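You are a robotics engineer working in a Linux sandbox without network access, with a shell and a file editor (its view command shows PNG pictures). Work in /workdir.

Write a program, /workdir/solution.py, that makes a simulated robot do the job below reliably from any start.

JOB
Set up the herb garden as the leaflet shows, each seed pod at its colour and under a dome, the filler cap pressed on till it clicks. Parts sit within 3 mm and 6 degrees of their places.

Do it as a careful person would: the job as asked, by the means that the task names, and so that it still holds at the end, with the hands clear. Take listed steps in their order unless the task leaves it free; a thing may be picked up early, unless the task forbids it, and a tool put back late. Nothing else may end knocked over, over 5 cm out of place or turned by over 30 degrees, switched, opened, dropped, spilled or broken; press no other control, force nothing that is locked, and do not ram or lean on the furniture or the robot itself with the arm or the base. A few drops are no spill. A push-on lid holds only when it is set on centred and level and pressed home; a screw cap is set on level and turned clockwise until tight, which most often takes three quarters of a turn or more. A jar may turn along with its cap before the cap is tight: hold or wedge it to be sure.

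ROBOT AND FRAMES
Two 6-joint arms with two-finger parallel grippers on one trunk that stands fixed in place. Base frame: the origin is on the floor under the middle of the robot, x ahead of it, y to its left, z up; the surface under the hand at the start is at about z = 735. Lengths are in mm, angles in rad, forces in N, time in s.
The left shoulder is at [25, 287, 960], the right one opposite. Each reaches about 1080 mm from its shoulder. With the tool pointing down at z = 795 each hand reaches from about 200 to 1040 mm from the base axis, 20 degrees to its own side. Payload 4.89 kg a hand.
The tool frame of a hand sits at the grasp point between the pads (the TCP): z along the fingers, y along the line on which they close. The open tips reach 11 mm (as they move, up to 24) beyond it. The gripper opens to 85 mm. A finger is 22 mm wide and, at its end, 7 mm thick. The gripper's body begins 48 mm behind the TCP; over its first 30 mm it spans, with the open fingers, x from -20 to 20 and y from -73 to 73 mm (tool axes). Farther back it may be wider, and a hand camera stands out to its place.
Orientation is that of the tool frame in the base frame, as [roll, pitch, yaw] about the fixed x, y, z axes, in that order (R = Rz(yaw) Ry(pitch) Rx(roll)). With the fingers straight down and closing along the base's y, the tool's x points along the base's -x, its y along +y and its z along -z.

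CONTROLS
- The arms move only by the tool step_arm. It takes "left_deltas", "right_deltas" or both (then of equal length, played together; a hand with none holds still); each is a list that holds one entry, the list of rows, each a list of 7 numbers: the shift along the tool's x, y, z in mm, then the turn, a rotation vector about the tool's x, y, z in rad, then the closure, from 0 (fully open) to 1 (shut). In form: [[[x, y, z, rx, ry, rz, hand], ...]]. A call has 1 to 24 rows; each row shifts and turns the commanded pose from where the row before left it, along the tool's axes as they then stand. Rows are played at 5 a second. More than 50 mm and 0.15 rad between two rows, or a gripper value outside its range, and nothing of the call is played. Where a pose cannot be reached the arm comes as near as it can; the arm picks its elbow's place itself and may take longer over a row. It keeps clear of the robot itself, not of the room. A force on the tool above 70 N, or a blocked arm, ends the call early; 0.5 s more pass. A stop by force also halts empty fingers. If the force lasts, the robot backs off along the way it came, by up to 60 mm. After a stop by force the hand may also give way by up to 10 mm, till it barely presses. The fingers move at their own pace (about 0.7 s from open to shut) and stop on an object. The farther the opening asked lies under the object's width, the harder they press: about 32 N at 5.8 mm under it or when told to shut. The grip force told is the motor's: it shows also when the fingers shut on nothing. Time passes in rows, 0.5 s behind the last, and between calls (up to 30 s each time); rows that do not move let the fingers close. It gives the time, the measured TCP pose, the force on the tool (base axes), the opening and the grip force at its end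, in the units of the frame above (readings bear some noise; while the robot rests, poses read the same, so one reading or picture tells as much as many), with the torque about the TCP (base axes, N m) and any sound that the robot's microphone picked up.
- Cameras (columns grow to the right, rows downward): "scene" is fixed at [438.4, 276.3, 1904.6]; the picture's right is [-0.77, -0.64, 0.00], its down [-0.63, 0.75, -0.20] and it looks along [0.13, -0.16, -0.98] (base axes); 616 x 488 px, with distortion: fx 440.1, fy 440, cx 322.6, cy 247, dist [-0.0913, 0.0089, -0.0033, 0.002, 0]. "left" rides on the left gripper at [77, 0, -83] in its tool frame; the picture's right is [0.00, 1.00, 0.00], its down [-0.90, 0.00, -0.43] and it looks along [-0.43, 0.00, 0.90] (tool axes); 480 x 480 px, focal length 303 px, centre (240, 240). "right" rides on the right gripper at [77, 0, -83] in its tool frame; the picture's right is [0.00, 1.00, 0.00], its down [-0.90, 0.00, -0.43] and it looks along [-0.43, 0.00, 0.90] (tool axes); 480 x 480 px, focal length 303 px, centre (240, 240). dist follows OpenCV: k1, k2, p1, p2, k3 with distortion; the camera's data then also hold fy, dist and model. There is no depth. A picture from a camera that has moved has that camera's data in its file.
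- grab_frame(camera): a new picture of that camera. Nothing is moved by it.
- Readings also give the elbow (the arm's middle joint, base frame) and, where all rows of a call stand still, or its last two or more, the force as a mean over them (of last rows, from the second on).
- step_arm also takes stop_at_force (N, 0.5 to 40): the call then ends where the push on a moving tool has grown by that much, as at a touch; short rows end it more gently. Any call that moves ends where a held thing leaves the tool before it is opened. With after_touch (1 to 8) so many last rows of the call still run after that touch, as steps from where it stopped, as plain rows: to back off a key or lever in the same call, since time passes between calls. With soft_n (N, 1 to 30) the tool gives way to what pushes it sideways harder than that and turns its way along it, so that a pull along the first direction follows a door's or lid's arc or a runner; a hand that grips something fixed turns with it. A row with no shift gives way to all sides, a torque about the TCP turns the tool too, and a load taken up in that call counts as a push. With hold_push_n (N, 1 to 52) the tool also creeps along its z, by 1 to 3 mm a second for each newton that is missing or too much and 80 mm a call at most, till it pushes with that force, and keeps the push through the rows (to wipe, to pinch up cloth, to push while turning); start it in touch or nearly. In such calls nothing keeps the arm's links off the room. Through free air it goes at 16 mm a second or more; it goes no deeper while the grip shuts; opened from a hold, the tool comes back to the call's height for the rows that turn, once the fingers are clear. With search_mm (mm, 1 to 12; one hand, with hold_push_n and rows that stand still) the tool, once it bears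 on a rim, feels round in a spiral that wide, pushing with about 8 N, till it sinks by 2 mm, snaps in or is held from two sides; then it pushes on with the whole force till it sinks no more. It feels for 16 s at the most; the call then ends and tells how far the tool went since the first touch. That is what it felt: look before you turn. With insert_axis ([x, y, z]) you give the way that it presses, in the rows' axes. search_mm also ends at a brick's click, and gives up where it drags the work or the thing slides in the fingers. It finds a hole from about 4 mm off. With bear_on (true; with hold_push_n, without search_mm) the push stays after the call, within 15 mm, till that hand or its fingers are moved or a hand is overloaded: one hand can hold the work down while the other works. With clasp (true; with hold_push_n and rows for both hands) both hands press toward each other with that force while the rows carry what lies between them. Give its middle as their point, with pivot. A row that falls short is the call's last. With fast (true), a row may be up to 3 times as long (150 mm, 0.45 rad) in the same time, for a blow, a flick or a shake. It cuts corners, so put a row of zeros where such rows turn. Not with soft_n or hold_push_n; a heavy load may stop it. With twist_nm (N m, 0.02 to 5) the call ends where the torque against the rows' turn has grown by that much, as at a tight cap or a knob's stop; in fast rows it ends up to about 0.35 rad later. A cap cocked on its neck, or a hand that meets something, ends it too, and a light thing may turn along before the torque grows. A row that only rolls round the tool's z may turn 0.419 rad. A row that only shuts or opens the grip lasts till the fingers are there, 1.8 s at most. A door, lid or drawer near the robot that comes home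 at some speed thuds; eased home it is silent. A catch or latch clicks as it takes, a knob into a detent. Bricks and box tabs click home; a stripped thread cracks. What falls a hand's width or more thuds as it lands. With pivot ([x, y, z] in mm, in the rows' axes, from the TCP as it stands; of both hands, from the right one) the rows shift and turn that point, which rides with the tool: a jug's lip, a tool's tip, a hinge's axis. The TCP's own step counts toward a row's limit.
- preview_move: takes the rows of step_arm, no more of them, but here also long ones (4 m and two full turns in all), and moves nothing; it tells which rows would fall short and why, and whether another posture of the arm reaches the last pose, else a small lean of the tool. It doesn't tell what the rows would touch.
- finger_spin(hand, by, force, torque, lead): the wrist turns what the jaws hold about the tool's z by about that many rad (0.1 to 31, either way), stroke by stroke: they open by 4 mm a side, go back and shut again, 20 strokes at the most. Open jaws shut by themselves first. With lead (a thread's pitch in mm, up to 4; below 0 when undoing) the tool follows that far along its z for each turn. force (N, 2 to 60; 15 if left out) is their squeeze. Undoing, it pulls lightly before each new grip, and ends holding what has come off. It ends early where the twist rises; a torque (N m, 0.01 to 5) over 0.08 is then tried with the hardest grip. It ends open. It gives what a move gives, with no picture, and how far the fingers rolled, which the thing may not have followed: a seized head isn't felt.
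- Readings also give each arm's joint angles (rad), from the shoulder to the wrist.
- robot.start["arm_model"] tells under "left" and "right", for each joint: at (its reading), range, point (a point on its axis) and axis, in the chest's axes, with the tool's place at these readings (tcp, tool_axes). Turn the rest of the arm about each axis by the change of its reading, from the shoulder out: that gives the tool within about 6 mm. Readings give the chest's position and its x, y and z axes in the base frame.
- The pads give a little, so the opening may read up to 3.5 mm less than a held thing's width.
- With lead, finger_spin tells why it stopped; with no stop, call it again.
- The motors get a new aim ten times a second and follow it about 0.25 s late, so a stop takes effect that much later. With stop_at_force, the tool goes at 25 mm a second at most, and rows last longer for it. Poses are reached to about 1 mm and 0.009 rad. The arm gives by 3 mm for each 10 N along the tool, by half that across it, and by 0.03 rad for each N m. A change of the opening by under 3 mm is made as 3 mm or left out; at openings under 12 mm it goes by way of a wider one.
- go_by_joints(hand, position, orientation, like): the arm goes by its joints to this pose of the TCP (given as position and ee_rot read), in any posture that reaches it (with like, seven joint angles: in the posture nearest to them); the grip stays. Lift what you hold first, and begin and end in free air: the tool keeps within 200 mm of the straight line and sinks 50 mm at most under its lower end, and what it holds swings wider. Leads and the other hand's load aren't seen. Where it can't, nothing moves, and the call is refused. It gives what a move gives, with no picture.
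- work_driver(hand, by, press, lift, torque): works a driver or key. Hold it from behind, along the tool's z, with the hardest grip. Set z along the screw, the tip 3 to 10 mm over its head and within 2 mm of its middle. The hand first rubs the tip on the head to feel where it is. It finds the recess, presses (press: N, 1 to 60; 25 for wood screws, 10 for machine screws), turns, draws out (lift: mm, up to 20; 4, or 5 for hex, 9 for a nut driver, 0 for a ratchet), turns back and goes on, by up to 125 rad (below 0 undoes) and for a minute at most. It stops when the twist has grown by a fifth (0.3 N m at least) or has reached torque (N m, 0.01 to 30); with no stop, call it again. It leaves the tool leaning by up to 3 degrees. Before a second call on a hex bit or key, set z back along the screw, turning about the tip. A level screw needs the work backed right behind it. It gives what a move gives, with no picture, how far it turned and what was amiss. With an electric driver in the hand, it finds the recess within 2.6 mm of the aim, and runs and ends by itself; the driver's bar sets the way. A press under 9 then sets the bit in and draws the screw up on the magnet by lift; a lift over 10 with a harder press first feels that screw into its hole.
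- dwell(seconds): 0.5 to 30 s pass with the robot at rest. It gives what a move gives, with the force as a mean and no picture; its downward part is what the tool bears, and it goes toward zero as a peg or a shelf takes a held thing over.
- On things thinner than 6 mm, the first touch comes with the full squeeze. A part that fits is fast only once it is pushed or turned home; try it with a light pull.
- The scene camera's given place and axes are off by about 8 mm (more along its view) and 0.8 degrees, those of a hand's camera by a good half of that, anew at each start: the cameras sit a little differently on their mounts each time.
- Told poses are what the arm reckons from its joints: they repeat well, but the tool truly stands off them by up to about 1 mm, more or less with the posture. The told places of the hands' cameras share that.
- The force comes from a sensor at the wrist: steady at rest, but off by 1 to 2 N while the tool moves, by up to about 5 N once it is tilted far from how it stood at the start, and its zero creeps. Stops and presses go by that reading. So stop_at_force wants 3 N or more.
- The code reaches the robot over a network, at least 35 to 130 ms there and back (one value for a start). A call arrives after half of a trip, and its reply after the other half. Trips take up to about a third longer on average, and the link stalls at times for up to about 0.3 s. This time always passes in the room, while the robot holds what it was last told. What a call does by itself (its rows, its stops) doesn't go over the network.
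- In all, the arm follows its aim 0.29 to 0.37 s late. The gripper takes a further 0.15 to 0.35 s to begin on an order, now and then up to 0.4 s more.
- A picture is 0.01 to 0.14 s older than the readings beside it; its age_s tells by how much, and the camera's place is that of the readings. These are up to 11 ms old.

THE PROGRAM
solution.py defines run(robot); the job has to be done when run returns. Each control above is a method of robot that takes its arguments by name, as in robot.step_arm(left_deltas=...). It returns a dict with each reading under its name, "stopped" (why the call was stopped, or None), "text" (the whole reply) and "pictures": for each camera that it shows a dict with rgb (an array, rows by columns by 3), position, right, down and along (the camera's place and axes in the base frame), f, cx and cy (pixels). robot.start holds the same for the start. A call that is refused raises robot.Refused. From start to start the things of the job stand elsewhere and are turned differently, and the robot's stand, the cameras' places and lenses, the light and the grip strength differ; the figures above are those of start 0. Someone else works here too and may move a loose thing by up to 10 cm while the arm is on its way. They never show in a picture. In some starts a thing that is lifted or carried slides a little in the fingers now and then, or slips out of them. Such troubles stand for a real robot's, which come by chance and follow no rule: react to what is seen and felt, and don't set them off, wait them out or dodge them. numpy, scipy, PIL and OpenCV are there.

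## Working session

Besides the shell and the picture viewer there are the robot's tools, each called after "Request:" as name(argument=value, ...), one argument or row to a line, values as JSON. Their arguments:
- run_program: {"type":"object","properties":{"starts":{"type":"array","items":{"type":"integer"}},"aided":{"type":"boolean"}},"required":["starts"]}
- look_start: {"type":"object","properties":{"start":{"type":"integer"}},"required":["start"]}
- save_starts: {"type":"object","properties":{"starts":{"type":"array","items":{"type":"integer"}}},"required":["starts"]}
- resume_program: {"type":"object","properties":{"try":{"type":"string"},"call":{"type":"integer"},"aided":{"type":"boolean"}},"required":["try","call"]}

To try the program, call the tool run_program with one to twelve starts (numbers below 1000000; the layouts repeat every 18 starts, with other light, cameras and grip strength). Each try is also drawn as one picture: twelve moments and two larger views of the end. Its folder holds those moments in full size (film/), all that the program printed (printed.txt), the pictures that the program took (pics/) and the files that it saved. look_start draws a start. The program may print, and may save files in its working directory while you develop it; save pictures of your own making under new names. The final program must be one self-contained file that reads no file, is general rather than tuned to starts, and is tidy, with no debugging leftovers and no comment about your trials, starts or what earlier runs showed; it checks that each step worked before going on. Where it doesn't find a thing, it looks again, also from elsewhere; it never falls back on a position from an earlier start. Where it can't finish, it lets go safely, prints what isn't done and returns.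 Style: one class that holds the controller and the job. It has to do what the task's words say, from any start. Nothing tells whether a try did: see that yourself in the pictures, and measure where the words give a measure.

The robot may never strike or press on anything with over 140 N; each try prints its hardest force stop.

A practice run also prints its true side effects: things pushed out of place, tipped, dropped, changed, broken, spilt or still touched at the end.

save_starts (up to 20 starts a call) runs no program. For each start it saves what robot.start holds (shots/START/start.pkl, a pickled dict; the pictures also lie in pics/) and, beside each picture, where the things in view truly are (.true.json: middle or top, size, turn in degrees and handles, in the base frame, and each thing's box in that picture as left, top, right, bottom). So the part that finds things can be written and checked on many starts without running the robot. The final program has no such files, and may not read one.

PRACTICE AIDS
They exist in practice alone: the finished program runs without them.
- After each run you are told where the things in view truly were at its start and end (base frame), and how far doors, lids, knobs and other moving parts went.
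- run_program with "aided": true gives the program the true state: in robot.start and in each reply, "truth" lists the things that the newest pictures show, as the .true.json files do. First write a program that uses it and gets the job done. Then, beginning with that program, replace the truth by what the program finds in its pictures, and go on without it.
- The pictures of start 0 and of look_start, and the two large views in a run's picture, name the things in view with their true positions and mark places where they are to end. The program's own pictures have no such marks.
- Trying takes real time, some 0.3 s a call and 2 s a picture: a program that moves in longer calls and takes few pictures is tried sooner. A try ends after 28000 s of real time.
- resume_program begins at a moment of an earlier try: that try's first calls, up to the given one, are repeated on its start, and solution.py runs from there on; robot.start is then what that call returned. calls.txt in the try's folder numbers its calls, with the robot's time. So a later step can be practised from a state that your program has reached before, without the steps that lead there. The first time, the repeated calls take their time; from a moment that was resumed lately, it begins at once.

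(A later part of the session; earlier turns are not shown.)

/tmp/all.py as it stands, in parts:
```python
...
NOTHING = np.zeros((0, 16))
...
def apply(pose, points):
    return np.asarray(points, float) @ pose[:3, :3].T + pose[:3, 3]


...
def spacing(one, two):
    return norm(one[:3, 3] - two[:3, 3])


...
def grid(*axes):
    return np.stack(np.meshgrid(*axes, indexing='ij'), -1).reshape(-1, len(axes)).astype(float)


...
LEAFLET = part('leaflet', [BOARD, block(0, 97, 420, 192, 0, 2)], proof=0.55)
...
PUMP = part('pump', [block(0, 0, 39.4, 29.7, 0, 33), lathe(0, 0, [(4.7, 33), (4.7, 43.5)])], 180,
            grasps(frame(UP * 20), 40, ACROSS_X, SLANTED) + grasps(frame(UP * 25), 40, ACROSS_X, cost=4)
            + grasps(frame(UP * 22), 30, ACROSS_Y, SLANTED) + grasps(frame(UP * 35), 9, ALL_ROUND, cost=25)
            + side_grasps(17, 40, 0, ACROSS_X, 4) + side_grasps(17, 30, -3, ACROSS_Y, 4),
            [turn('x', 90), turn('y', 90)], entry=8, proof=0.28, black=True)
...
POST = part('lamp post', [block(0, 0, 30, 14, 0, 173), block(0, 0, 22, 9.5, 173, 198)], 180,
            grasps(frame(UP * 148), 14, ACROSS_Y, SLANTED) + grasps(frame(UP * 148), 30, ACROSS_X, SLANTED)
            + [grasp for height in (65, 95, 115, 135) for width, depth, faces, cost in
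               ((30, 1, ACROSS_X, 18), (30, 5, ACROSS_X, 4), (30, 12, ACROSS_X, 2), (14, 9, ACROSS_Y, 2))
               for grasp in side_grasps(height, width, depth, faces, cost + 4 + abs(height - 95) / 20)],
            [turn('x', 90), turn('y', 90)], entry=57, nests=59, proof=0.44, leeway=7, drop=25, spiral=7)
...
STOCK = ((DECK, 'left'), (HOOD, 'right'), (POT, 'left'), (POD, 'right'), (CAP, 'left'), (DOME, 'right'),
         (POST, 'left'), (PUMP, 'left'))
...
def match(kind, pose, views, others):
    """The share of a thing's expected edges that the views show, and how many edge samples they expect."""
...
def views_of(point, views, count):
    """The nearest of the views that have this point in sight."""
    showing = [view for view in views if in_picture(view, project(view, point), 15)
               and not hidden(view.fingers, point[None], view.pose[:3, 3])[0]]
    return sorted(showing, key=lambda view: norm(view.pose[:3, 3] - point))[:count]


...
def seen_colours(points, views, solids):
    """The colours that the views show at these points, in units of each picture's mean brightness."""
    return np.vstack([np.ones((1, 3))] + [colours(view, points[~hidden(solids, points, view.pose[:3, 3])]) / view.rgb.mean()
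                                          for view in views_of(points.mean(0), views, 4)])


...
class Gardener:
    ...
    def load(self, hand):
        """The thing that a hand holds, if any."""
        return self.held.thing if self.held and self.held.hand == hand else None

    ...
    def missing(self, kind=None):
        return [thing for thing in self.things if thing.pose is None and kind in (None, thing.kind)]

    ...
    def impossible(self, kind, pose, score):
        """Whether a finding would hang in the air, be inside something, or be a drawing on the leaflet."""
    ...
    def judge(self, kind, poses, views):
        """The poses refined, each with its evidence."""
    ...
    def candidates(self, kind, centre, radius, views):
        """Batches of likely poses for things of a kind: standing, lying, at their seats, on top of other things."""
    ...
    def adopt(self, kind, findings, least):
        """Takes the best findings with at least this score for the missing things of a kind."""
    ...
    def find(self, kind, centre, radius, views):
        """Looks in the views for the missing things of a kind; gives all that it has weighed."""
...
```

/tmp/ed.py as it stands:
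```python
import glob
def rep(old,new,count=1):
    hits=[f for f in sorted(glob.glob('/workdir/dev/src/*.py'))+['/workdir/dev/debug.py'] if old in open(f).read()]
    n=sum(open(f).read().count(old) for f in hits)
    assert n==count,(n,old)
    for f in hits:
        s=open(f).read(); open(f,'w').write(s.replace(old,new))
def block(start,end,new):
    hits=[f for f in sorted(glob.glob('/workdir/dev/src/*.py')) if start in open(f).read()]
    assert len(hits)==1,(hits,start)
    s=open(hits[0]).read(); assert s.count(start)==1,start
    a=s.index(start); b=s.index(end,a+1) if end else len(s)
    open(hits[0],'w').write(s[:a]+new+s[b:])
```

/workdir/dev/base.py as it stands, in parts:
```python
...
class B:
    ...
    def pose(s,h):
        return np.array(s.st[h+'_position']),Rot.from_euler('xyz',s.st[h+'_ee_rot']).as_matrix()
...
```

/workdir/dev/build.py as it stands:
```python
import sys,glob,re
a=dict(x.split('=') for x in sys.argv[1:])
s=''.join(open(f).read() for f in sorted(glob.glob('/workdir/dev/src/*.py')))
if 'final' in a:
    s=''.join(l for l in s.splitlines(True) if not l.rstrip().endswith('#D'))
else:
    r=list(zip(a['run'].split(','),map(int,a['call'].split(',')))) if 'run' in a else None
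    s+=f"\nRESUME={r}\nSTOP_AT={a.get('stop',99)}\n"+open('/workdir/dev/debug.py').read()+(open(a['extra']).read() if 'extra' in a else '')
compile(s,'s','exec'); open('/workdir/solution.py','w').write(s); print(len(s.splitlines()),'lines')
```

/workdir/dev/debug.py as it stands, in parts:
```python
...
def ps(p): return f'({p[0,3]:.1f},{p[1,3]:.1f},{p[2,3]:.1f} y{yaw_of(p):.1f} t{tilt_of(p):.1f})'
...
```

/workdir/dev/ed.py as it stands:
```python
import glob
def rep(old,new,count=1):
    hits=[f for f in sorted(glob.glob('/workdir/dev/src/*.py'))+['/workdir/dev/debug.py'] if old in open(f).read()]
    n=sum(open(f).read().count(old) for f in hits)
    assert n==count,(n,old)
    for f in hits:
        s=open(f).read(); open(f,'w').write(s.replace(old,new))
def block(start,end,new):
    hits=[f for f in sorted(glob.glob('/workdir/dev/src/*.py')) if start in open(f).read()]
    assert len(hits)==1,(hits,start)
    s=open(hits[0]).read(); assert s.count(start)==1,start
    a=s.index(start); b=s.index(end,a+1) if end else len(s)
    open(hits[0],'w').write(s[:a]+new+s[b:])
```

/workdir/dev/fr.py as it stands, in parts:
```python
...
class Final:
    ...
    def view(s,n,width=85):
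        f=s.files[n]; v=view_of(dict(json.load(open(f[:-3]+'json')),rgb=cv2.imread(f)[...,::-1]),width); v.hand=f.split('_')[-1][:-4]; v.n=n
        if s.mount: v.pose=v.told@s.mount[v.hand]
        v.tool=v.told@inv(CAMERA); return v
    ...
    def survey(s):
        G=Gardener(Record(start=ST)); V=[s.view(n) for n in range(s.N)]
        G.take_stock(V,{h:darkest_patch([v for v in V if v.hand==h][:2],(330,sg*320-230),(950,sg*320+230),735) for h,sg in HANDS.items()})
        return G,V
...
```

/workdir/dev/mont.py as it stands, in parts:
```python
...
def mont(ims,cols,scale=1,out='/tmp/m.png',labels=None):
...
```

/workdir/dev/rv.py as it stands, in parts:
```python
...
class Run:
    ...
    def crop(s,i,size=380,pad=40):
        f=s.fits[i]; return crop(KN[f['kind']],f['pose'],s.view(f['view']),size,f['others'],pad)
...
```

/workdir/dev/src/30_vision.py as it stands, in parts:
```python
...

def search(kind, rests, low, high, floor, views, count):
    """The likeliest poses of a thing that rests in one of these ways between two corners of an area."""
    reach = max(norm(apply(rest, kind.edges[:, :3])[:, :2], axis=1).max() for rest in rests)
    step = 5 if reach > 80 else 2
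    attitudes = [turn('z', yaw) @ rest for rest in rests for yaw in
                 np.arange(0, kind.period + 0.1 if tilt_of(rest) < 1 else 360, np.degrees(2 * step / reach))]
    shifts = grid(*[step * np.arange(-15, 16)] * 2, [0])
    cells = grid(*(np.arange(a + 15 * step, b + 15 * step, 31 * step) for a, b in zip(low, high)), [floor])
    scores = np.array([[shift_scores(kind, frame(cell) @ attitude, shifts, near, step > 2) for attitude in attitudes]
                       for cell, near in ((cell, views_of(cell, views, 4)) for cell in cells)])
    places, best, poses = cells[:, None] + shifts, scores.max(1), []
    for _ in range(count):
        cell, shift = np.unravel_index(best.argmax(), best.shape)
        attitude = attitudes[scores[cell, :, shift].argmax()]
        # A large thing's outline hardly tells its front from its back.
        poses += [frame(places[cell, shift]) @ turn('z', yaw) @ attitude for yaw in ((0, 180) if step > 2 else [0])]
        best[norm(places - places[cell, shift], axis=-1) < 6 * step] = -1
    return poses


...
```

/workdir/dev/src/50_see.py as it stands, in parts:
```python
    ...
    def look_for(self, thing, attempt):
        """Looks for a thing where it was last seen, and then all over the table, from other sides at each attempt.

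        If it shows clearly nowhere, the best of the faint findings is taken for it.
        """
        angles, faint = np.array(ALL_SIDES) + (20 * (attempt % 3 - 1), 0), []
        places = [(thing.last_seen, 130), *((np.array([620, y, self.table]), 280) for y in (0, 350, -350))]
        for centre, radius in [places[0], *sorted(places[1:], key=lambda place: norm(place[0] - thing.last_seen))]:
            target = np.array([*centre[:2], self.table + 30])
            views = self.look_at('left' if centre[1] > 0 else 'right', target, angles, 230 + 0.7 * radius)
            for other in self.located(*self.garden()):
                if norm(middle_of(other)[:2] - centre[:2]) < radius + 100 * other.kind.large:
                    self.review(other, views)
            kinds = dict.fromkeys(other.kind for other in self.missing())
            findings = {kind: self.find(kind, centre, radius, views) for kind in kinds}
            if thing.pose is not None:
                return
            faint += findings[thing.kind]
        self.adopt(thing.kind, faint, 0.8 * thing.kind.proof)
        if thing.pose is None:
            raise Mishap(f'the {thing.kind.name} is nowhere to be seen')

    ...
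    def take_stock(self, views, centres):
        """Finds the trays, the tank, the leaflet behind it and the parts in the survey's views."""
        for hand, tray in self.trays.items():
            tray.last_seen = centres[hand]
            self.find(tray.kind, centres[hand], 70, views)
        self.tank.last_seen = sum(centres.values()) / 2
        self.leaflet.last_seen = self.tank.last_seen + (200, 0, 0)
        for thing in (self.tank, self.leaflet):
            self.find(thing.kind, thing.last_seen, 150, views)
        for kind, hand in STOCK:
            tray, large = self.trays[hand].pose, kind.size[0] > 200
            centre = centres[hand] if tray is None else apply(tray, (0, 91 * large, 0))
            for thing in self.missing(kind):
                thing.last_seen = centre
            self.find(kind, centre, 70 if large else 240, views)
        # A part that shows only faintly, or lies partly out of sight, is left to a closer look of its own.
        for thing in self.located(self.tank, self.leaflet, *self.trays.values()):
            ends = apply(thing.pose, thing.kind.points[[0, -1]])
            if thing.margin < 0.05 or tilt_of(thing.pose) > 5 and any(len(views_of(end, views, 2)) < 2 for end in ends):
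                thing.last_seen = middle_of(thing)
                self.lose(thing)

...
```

View /tmp/m.png

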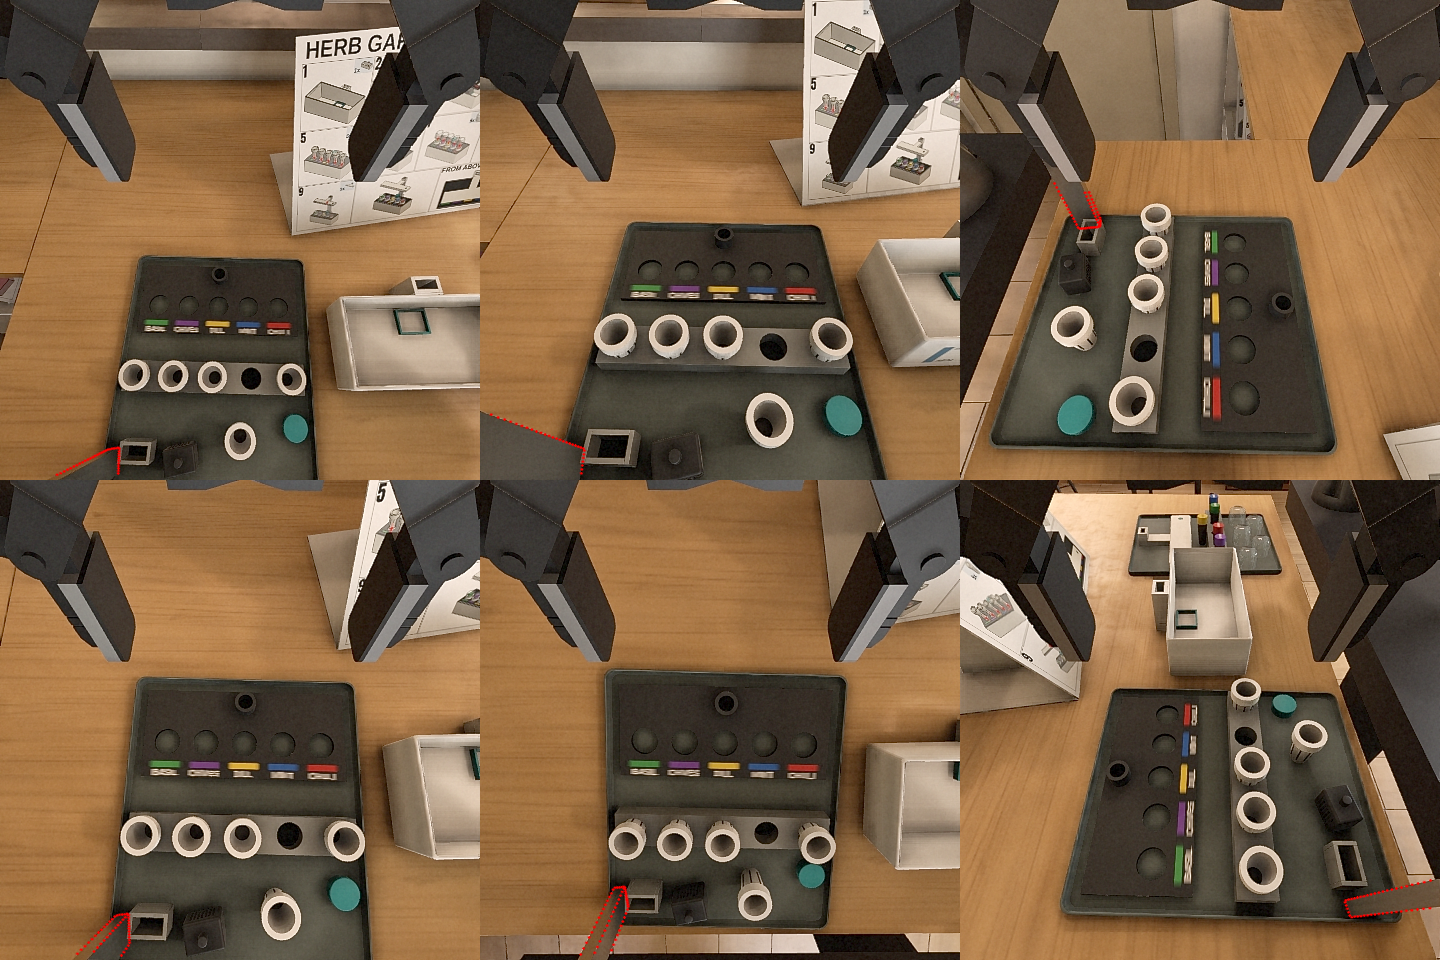

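```bash
cd /workdir/dev; grep -n "views_of(apply(pose, kind.middle), views, 5)\|places = \[" src/*.py; cat > sv.py <<'E'
from fr import *
for name in sys.argv[1:]:
    R=Final(name); G,V=R.survey()
    P=[t for t in G.things if t.kind is POST][0]; p0=P.pose; P.pose=None
    c=G.trays['left'].pose[:3,3]; F=[]
    for poses in G.candidates(POST,c,240,V): F+=G.judge(POST,poses,V); break
    F=[f for f in sorted(F,key=lambda f:-f.score) if not G.impossible(POST,f.pose,f.score)]
    gh=[f.score for f in F if p0 is None or spacing(f.pose,p0)>15]
    P.pose=p0
    print(name[:3],name[9:],None if p0 is None else (ps(p0),round(float(P.margin+POST.proof),2)),'ghost',round(max(gh+[0]),2),[t.kind.name for t in G.missing() if R.N==16 or t.kind is not LEAFLET],flush=True)
E
ls ../runs | grep -E "^0(23|32|28|33|34)" | xargs -P2 -n5 python sv.py | sort > /tmp/sv_before.txt; wc -l /tmp/sv_before.txt
```

```text
src/50_see.py:84:        near = views_of(apply(pose, kind.middle), views, 5)
src/50_see.py:93:            near, upright = views_of(apply(pose, kind.middle), views, 5), tilt_of(pose) < 0.01
src/50_see.py:163:        places = [(thing.last_seen, 130), *((np.array([620, y, self.table]), 280) for y in (0, 350, -350))]
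Still running in the background as job /tmp/bash_jobs.1000/eb9e6c1c261c (pid 13071).
```

```bash
cd /workdir/dev; cat > e.py <<'E'
from ed import *
rep("views_of(apply(pose, kind.middle), views, 5)","views_on(kind, pose, views)",2)
rep('''def search(kind, rests,''','''def views_on(kind, pose, views):
    """The nearest views of a thing's middle, or of its lower end if it is tall."""
    x, y, z = apply(pose, kind.middle)
    return views_of(np.array([x, y, min(z, apply(pose, kind.points)[:, 2].min() + 40)]), views, 5)


def search(kind, rests,''')
rep("""        places = [(thing.last_seen, 130), *((np.array([620, y, self.table]), 280) for y in (0, 350, -350))]
        for centre, radius in [places[0], *sorted(places[1:], key=lambda place: norm(place[0] - thing.last_seen))]:
""","""        places = [(thing.last_seen, 130)]
        for centres in ([each.last_seen for each in (self.tank, *self.trays.values())], grid([620], (0, 350, -350), [0])):
            places += [(centre, 280) for centre in sorted(centres, key=lambda centre: norm(centre - thing.last_seen))]
        for centre, radius in places:
""")
rep('''"""Looks for a thing where it was last seen, and then all over the table, from other sides at each attempt.
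''','''"""Looks for a thing where it was last seen, round the kit and all over the table, from new sides each time.
''')
E
python e.py; (ls ../runs | grep -E "^0(23|32|28|33|34)" | xargs -P2 -n5 python sv.py | sort > /tmp/sv_after.txt)
```

```text
Still running in the background as job /tmp/bash_jobs.1000/1e333fab9718 (pid 13144).
```

```bash
cd /tmp; python - <<'E'
import re
f=lambda l: re.sub(r"\.\d(?=[, )])|['()]|lamp ","",l.strip())
for a,b in zip(open('sv_before.txt'),open('sv_after.txt')): print(f(a),'|',f(b).split(' ',2)[2])
E
```

```text
023 49 492,316,739 y58 t0, 0.51 ghost 0.36 [] | 492,316,739 y58 t0, 0.51 ghost 0.34 []
023 50 None ghost 0.48 [post] | None ghost 0.44 [post]
023 51 345,311,776 y53 t89, 0.61 ghost 0 [] | 345,311,776 y53 t89, 0.61 ghost 0.19 []
023 52 376,365,739 y84 t0, 0.58 ghost 0.16 [] | 376,365,739 y84 t0, 0.58 ghost 0.16 []
023 53 566,460,739 y90 t0, 0.54 ghost 0.28 [] | 566,460,739 y90 t0, 0.56 ghost 0.27 []
023 54 595,473,753 y-1 t94, 0.61 ghost 0.27 [] | 595,473,753 y-1 t94, 0.62 ghost 0.24 []
023 55 642,308,739 y66 t0, 0.56 ghost 0.31 [] | 642,308,739 y66 t0, 0.55 ghost 0.17 []
023 56 668,451,739 y72 t0, 0.58 ghost 0 [] | 668,451,739 y72 t0, 0.58 ghost 0.26 []
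023 57 357,348,739 y87 t0, 0.59 ghost 0 [] | 357,348,739 y87 t0, 0.59 ghost 0.23 []
023 58 487,397,768 y85 t89, 0.61 ghost 0.27 [] | 487,397,768 y85 t89, 0.61 ghost 0.25 []
028 106 None ghost 0.47 [post] | None ghost 0.47 [post]
028 121 492,316,739 y58 t0, 0.52 ghost 0.25 [] | 492,316,739 y58 t0, 0.53 ghost 0.31 []
028 123 347,310,775 y-76 t89, 0.59 ghost 0.44 [pump, deck] | 347,310,775 y-76 t89, 0.59 ghost 0.24 [pump, deck]
028 135 490,451,768 y-42 t95, 0.63 ghost 0.21 [] | 490,451,768 y-42 t95, 0.63 ghost 0.26 []
028 150 506,457,739 y79 t0, 0.55 ghost 0.19 [] | 506,457,739 y79 t0, 0.55 ghost 0.19 []
028 156 656,378,803 y95 t106, 0.62 ghost 0.25 [deck] | 656,378,803 y95 t106, 0.62 ghost 0.26 [deck]
028 170 390,595,735 y-177 t0, 0.56 ghost 0.29 [] | 390,595,735 y-177 t0, 0.56 ghost 0.29 []
028 179 566,459,738 y90 t0, 0.53 ghost 0.29 [] | 566,459,738 y90 t0, 0.54 ghost 0.24 []
028 50 None ghost 0.48 [post] | None ghost 0.43 [post]
032 59 619,356,752 y163 t89, 0.58 ghost 0.28 [] | 619,356,752 y163 t89, 0.58 ghost 0.21 []
032 60 506,458,739 y79 t0, 0.59 ghost 0.18 [] | 506,458,739 y79 t0, 0.59 ghost 0.24 []
032 61 331,366,778 y117 t93, 0.68 ghost 0.18 [] | 331,366,778 y117 t93, 0.68 ghost 0.18 []
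032 62 391,595,735 y-178 t0, 0.62 ghost 0.31 [] | 391,595,735 y-178 t0, 0.62 ghost 0 []
032 63 490,451,766 y137 t95, 0.68 ghost 0.17 [] | 490,451,766 y137 t95, 0.68 ghost 0.29 []
032 64 None ghost 0.11 [post] | 250,417,739 y-174 t0, 0.51 ghost 0.28 []
032 65 381,533,759 y-2 t95, 0 ghost 0 [] | 381,533,759 y-2 t95, 0 ghost 0.31 []
032 66 652,376,804 y96 t106, 0.64 ghost 0.26 [] | 652,376,804 y96 t106, 0.64 ghost 0.22 []
032 67 492,317,738 y58 t0, 0 ghost 0.27 [] | 492,317,738 y58 t0, 0.51 ghost 0.29 []
032 68 352,359,738 y84 t0, 0 ghost 0.17 [] | 352,359,738 y84 t0, 0 ghost 0.17 []
033 100 249,417,739 y-173 t0, 0.55 ghost 0.28 [] | 249,417,739 y-173 t0, 0.56 ghost 0.28 []
033 101 383,532,758 y-1 t96, 0.58 ghost 0.19 [] | 383,532,758 y-1 t96, 0.58 ghost 0.25 []
033 102 653,378,804 y96 t106, 0.66 ghost 0.24 [] | 653,378,804 y96 t106, 0.66 ghost 0.26 []
033 103 491,316,738 y58 t0, 0.52 ghost 0.25 [] | 491,316,738 y58 t0, 0.52 ghost 0.32 []
033 104 352,359,738 y84 t0, 0.52 ghost 0.16 [] | 352,359,738 y84 t0, 0.52 ghost 0.16 []
033 105 346,311,774 y32 t89, 0.63 ghost 0 [] | 346,311,774 y32 t89, 0.63 ghost 0.23 []
033 106 None ghost 0.45 [post] | None ghost 0.45 [post]
033 107 566,459,739 y90 t0, 0.53 ghost 0.22 [] | 566,459,739 y90 t0, 0.53 ghost 0.22 []
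033 108 596,472,755 y-1 t94, 0.57 ghost 0.21 [] | 596,472,755 y-1 t94, 0.57 ghost 0.23 []
034 53 566,460,739 y90 t0, 0.53 ghost 0.21 [] | 566,460,739 y90 t0, 0.54 ghost 0.27 []
034 64 None ghost 0.28 [post] | 250,417,739 y-174 t0, 0.51 ghost 0 []
```

```bash
cd /workdir/dev; cat > e.py <<'E'
from ed import *
rep("""        for kind, hand in STOCK:
""","""        findings = {}
        for kind, hand in STOCK:
""")
rep("            self.find(kind, centre, 70 if large else 240, views)\n","            findings[kind] = self.find(kind, centre, 70 if large else 240, views)\n")
rep("""is left to a closer look of its own.
""","""is left to a closer look of its own.
        for kind in findings:
            self.adopt(kind, findings[kind], 0.8 * kind.proof)
""")
E
python e.py; python build.py stop=1
```

```text
1818 lines
```

Request:
run_program(
  starts=[50,123],
  aided=true,
)

```text
start 50: the program ran to its end; ended at 268 s after 98 calls; force stops 0; side effects: none; picture: runs/035_start50/film.png
truly, at the start (base frame, mm): herb garden tank middle [461.0, 91.0, 773.0], turned -94.0 degrees; water pump middle [367.0, 429.0, 761.0], turned -116.0 degrees; planting deck middle [558.0, 389.0, 751.0], turned -94.0 degrees; net pot middle [449.0, 503.0, 765.0], turned -94.0 degrees; basil seed pod middle [415.0, -286.0, 769.0], turned -90.0 degrees; sprouting dome middle [353.0, -127.0, 757.0], turned -90.0 degrees; net pot middle [445.0, 450.0, 765.0], turned -94.0 degrees; chives seed pod middle [446.0, -123.0, 769.0], turned -83.0 degrees; sprouting dome middle [317.0, -180.0, 757.0], turned -90.0 degrees; net pot middle [441.0, 397.0, 765.0], turned -94.0 degrees; dill seed pod middle [415.0, -233.0, 769.0], turned -90.0 degrees; sprouting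 dome middle [353.0, -233.0, 757.0], turned -90.0 degrees; net pot middle [437.0, 345.0, 765.0], turned -94.0 degrees; mint seed pod middle [414.0, -338.0, 769.0], turned -90.0 degrees; sprouting dome middle [317.0, -285.0, 757.0], turned -90.0 degrees; net pot middle [433.0, 292.0, 765.0], turned -94.0 degrees
truly, at the end (base frame, mm): herb garden tank middle [461.0, 91.0, 773.0], turned -94.0 degrees; water pump middle [481.0, 89.0, 766.0], turned -94.0 degrees; planting deck middle [558.0, 389.0, 751.0], turned -94.0 degrees; net pot middle [449.0, 503.0, 765.0], turned -94.0 degrees; basil seed pod middle [415.0, -286.0, 769.0], turned -90.0 degrees; sprouting dome middle [353.0, -127.0, 757.0], turned -90.0 degrees; net pot middle [445.0, 450.0, 765.0], turned -94.0 degrees; chives seed pod middle [446.0, -123.0, 769.0], turned -83.0 degrees; sprouting dome middle [317.0, -180.0, 757.0], turned -90.0 degrees; net pot middle [441.0, 397.0, 765.0], turned -94.0 degrees; dill seed pod middle [415.0, -233.0, 769.0], turned -90.0 degrees; sprouting dome middle [353.0, -233.0, 757.0], turned -90.0 degrees; mint seed pod middle [414.0, -338.0, 769.0], turned -90.0 degrees; sprouting dome middle [317.0, -285.0, 757.0], turned -90.0 degrees; chilli seed pod middle [415.0, -180.0, 769.0], turned -90.0 degrees; sprouting dome middle [352.0, -338.0, 757.0], turned -90.0 degrees

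start 123: the program ran to its end; ended at 343 s after 130 calls; force stops 0; side effects: none; picture: runs/035_start123/film.png
truly, at the start (base frame, mm): herb garden tank middle [435.0, -63.0, 773.0], turned -81.0 degrees; water pump middle [303.0, 237.0, 761.0], turned -77.0 degrees; planting deck middle [536.0, 263.0, 751.0], turned -89.0 degrees; net pot middle [369.0, 380.0, 765.0], turned -168.0 degrees; basil seed pod middle [413.0, -418.0, 769.0], turned -91.0 degrees; sprouting dome middle [353.0, -259.0, 757.0], turned -91.0 degrees; net pot middle [419.0, 314.0, 765.0], turned -89.0 degrees; chives seed pod middle [415.0, -260.0, 769.0], turned -91.0 degrees; sprouting dome middle [317.0, -311.0, 757.0], turned -91.0 degrees; net pot middle [357.0, 243.0, 765.0], turned 4.0 degrees; dill seed pod middle [414.0, -366.0, 769.0], turned -91.0 degrees; sprouting dome middle [352.0, -365.0, 757.0], turned -91.0 degrees; net pot middle [420.0, 208.0, 765.0], turned -89.0 degrees; mint seed pod middle [413.0, -471.0, 769.0], turned -91.0 degrees; sprouting dome middle [315.0, -417.0, 757.0], turned -91.0 degrees; net pot middle [421.0, 155.0, 765.0], turned -89.0 degrees
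truly, at the end (base frame, mm): herb garden tank middle [434.0, -64.0, 773.0], turned -81.0 degrees; water pump middle [453.0, -61.0, 766.0], turned 100.0 degrees; planting deck middle [536.0, 263.0, 751.0], turned -89.0 degrees; basil seed pod middle [413.0, -418.0, 769.0], turned -91.0 degrees; sprouting dome middle [353.0, -259.0, 757.0], turned -91.0 degrees; chives seed pod middle [415.0, -260.0, 769.0], turned -91.0 degrees; sprouting dome middle [317.0, -311.0, 757.0], turned -91.0 degrees; net pot middle [357.0, 243.0, 765.0], turned 4.0 degrees; dill seed pod middle [414.0, -366.0, 769.0], turned -91.0 degrees; sprouting dome middle [352.0, -365.0, 757.0], turned -91.0 degrees; net pot middle [420.0, 208.0, 765.0], turned -89.0 degrees; mint seed pod middle [413.0, -471.0, 769.0], turned -91.0 degrees; sprouting dome middle [315.0, -417.0, 757.0], turned -91.0 degrees; net pot middle [421.0, 155.0, 765.0], turned -89.0 degrees; chilli seed pod middle [415.0, -313.0, 769.0], turned -91.0 degrees; sprouting dome middle [357.0, -481.0, 757.0], turned 96.0 degrees
```

```bash
cd /workdir/runs; for s in 50 123; do grep -h "found.*\(pump\|post\|deck\|leaflet\)\|LOST\|MISHAP\|plan \|touch\|stop:\|SHORT\|search\|heard" 035_start$s/log.txt | tr -s ' ' | uniq | cut -c1-150; echo; done
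```

```text
 found leaflet (679.0,113.1,735.7 y-84.9 t0.0) 0.79
 found deck (558.0,388.7,738.8 y-94.2 t0.0) 0.48
 not found lamp post [('(352.2,359.6,738.8 y84.8 t0.0)', np.float64(0.44)), ('(401.6,243.9,752.9 y85.6 t91.0)', np.float64(0.27))]
 found pump (366.7,428.2,738.8 y63.9 t0.0) 0.39
 found lamp post (352.2,359.6,738.8 y84.8 t0.0) 0.44
 LOST lamp post (352.2,359.6,738.8 y84.8 t0.0)
 found lamp post (352.2,359.6,738.8 y84.2 t0.0) 0.49
 plan pump(366.7,428.2,738.8 y63.9 t0.0) PARK(590.0,0.0,735.0 y135.0 t0.0) left c24 (5,1) w30 o46/46 lean 12/12
 touch 0.3 [ 0. -0.3] [0.4 0. 0.2] 29.9 40.2
 LOST pump (590.0,0.0,735.0 y135.0 t0.0)
 found pump (589.4,-1.9,735.0 y138.9 t0.0) 0.54
 plan pump(589.4,-1.9,735.0 y138.9 t0.0) right c3 (1,2) w40 o56/56 lean 0/0
 touch -0.8 [ 0. -0.4] [ 0.5 0.7 -0.1] 40.0 40.5

 found leaflet (674.6,-31.8,735.9 y-88.1 t0.0) 0.81
 found deck (537.3,262.3,739.6 y-89.2 t0.0) 0.43
 found lamp post (346.9,310.6,775.6 y-65.9 t89.5) 0.6
 found pump (303.4,235.8,739.6 y104.0 t0.0) 0.3
 LOST pump (303.4,235.8,739.6 y104.0 t0.0)
 LOST deck (537.3,262.3,739.6 y-89.2 t0.0)
 found pump (303.0,235.6,739.6 y104.2 t0.0) 0.33
 not found deck []
 found deck (537.2,262.2,739.6 y-89.1 t0.0) 0.48
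 plan pump(303.0,235.6,739.6 y104.2 t0.0) left c5 (3,2) w40 o56/56 lean 12/12
 plan pump(462.6,-59.2,765.9 y-81.1 t7.0) left c5 (3,2) w40 o56/56 lean 12/5
 touch 14.1 [-0.3 0.1] [1.4 1.5 0.1] 40.0 32.3
 touch 14.1 [ 0.2 -0.2] [1.2 1. 0.7] 40.0 32.7
 search [ 0.8 -1.1 6.5] [0.1, -0.3, 0.0]
 touch 14.2 [-0.4 -0.3] [ 0.9 -0.9 0.5] 40.0 32.4
 touch 14.1 [0.2 1. ] [0.8 0.2 0.7] 40.0 32.5
 MISHAP the pump did not go down into its place
 plan pump(453.5,-60.7,771.6 y-81.1 t0.4) left c4 (2,2) w40 o56/56 lean 5/5
 touch 0.5 [1.3 0.6] [0.4 0.3 1. ] 40.0 32.6
 LOST pump (295.5,235.4,747.1 y103.1 t6.7)
 MISHAP there is no way to bring the pump to its place
 found pump (304.2,236.5,739.6 y102.4 t0.0) 0.34
 plan pump(304.2,236.5,739.6 y102.4 t0.0) left c5 (2,2) w40 o56/56 lean 12/12
 touch 1.5 [-0.7 0.2] [1.9 0.1 0.3] 40.0 26.6
```

```bash
cd /workdir/runs; grep -h "hold \|held#\|confirm#\|grip " 035_start123/log.txt | tr -s ' ' | cut -c1-130
```

```text
 confirm#0 pump v29 0.46/133 d=[0. 0.6 0. ] r=[-0.2 0. 1.1] TRUE d=[-0.4 0.7 0.3] t0
 grip True 40.0 32.0 [0.1 1. 0.4]
 hold 0.56 gain -0.00 moved 0.1 d=[-0. 0. 0.] r=[-0. 0.2 -0. ]
 held#1 pump v30 0.25/114 d=[0. 0. 0.] r=[0. 0. 0.] TRUE d=[-0.5 -0. 0.3] t0
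 hold 0.29 gain 0.08 moved 2.6 d=[-1.6 0.2 1.4] r=[0. 2.2 0. ]
 held#2 pump v31 0.28/98 d=[0. 0. 0.] r=[0. 0. 0.] TRUE d=[-0.5 -0.5 0.5] t0
 hold 0.24 gain 0.23 moved 12.2 d=[ 6.4 0. -5.5] r=[ 0. 6.6 -0. ]
 held#3 pump v32 0.44/94 d=[0. 0. 0.] r=[0. 0. 0.] TRUE d=[-8.4 -0.7 5.9] t0
 hold 0.28 gain -0.01 moved 4.3 d=[ 0.1 0.1 -0. ] r=[-0. 7.5 0. ]
 held#4 pump v33 0.29/100 d=[0. 0. 0.] r=[0. 0. 0.] TRUE d=[-9. -0.2 5.3] t7
 confirm#5 pump v42 0.42/136 d=[-0.2 -0.1 -0. ] r=[ 0.1 0. -0.3] TRUE d=[-0. 1.5 0.3] t0
 grip True 40.0 26.8 [-0.7 0.6 0.8]
 hold 0.57 gain -0.00 moved 0.1 d=[ 0. 0. -0.] r=[ 0. -0.1 0. ]
 held#6 pump v43 0.30/117 d=[0. 0. 0.] r=[0. 0. 0.] TRUE d=[0.2 0.3 0.4] t0
 hold 0.34 gain 0.01 moved 1.3 d=[-0.5 -0. 0.7] r=[ 0. 1.6 -0. ]
 held#7 pump v44 0.28/96 d=[0. 0. 0.] r=[0. 0. 0.] TRUE d=[-0.6 -0.1 0.3] t0
 hold 0.34 gain 0.14 moved 8.1 d=[ 3.6 0.1 -2.5] r=[0. 6.3 0. ]
 held#8 pump v45 0.26/90 d=[0. 0. 0.] r=[0. 0. 0.] TRUE d=[-0.5 -1. 0.7] t0
```

```bash
cd /workdir/dev; cat > a.py <<'E'
from fr import *
R=Final('035_start123'); M,F=pickle.load(open(R.d+'/meta.pkl','rb'))
v0=R.view(30,40); ih=inv(v0.tool)@F[1]['pose']; ims=[]
for n in (30,31,32,45):
    v=R.view(n,40); ims.append(crop(PUMP,v.tool@ih,v,330,pad=90))
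v=R.view(32,40); ims.append(crop(PUMP,F[3]['pose'],v,330,pad=90))
for p in (v.tool@ih,F[3]['pose']):
    for k in (.7,.9): print(np.percentile(seen_colours(apply(p,k*PUMP.points+(1-k)*PUMP.middle),[v],NOTHING),[50,70,90]), match(PUMP,p,[v],NOTHING))
mont(ims,5)
E
python a.py
```

```text
[0.21 0.26 1.73] (np.float64(0.18775089624660202), 123)
[0.23 0.32 2.  ] (np.float64(0.18775089624660202), 123)
[0.22 0.28 1.88] (np.float64(0.37426126685415034), 129)
[0.2  0.38 2.15] (np.float64(0.37426126685415034), 129)
```

View /tmp/m.png

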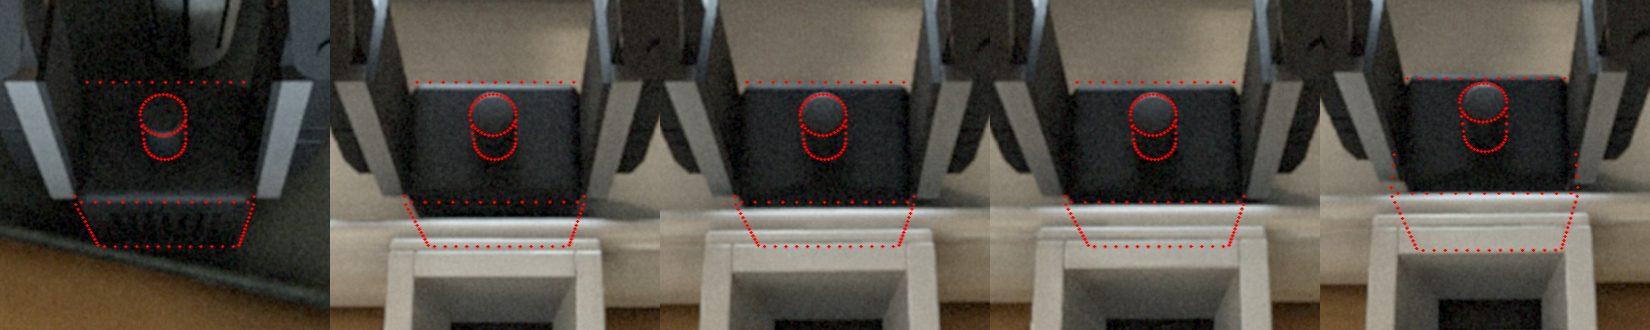

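```bash
cd /workdir/dev; cp -r src /tmp/src_v8; python build.py final=1; cd ..; python -m py_compile solution.py; python -m pyflakes solution.py 2>&1 | head -5; grep -n "#D\| log(\|traceback\|imwrite\|open(\|truth" solution.py; awk 'length>125' solution.py | wc -l; sed -n '/def look_at/,/def evidence/p;/def look_for/,/checking the garden/p' solution.py
```

```text
1713 lines
python3.13: No module named pyflakes
1
    def look_at(self, hand, target, angles, distance):
        """Pictures of a spot from each (yaw, lean), taken from above anything that may stand there."""
        hand, views = OTHER[hand] if self.load(hand) else hand, []
        self.take_turn(hand)
        self.opening[hand] = WIDE_OPEN
        leaflet_missed = self.leaflet.pose is None and self.leaflet.last_seen is not None
        lowest = self.table + 255 + 70 * leaflet_missed
        for yaw, lean in angles:
            self.travel(hand, viewpoint(hand, target, distance, yaw * HANDS[hand], lean, lowest), roughly=True)
            views.append(self.snap(hand))
        return views

    def evidence(self, kind, pose, views, others, wanted=1):
    def look_for(self, thing, attempt):
        """Looks for a thing where it was last seen, round the kit and all over the table, from new sides each time.

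        If it shows clearly nowhere, the best of the faint findings is taken for it.
        """
        angles, faint = np.array(ALL_SIDES) + (20 * (attempt % 3 - 1), 0), []
        places = [(thing.last_seen, 130)]
        for centres in ([each.last_seen for each in (self.tank, *self.trays.values())], grid([620], (0, 350, -350), [0])):
            places += [(centre, 280) for centre in sorted(centres, key=lambda centre: norm(centre - thing.last_seen))]
        for centre, radius in places:
            target = np.array([*centre[:2], self.table + 30])
            views = self.look_at('left' if centre[1] > 0 else 'right', target, angles, 230 + 0.7 * radius)
            for other in self.located(*self.garden()):
                if norm(middle_of(other)[:2] - centre[:2]) < radius + 100 * other.kind.large:
                    self.review(other, views)
            kinds = dict.fromkeys(other.kind for other in self.missing())
            findings = {kind: self.find(kind, centre, radius, views) for kind in kinds}
            if thing.pose is not None:
                return
            faint += findings[thing.kind]
        self.adopt(thing.kind, faint, 0.8 * thing.kind.proof)
        if thing.pose is None:
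            raise Mishap(f'the {thing.kind.name} is nowhere to be seen')

    def survey(self):
        """Pictures the trays, the tank and the leaflet, calibrates the cameras on them, and finds what they show."""
        views, centres = [], {}
        for hand in HANDS:
            self.move(hand, raised(self.aim[hand], self.table + 415 - self.aim[hand][2, 3]))
        for hand, side in HANDS.items():
            self.take_turn(hand)
            own = []
            for x in (740, 420):
                self.travel(hand, tool_down((x, 250 * side, self.table + 415)))
                own.append(self.snap(hand))
            centres[hand] = darkest_patch(own, (330, 320 * side - 230), (950, 320 * side + 230), self.table)
            own += self.look_at(hand, centres[hand] + 15 * UP, ALL_SIDES, 370)
            own += self.look_at(hand, centres[hand] + (200, -300 * side, 70), [(-15, 15)], 480)
            self.mount[hand] = calibrate(own)
            for view in own:
                view.pose = view.told @ self.mount[hand]
            views += own
        self.take_stock(views, centres)

    def take_stock(self, views, centres):
        """Finds the trays, the tank, the leaflet behind it and the parts in the survey's views."""
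        for hand, tray in self.trays.items():
            tray.last_seen = centres[hand]
            self.find(tray.kind, centres[hand], 70, views)
        self.tank.last_seen = sum(centres.values()) / 2
        self.leaflet.last_seen = self.tank.last_seen + (200, 0, 0)
        for thing in (self.tank, self.leaflet):
            self.find(thing.kind, thing.last_seen, 150, views)
        findings = {}
        for kind, hand in STOCK:
            tray, large = self.trays[hand].pose, kind.size[0] > 200
            centre = centres[hand] if tray is None else apply(tray, (0, 91 * large, 0))
            for thing in self.missing(kind):
                thing.last_seen = centre
            findings[kind] = self.find(kind, centre, 70 if large else 240, views)
        # A part that shows only faintly, or lies partly out of sight, is left to a closer look of its own.
        for kind in findings:
            self.adopt(kind, findings[kind], 0.8 * kind.proof)
        for thing in self.located(self.tank, self.leaflet, *self.trays.values()):
            ends = apply(thing.pose, thing.kind.points[[0, -1]])
            if thing.margin < 0.05 or tilt_of(thing.pose) > 5 and any(len(views_of(end, views, 2)) < 2 for end in ends):
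                thing.last_seen = middle_of(thing)
                self.lose(thing)

    # ------------------------------------------------------------ checking the garden
```

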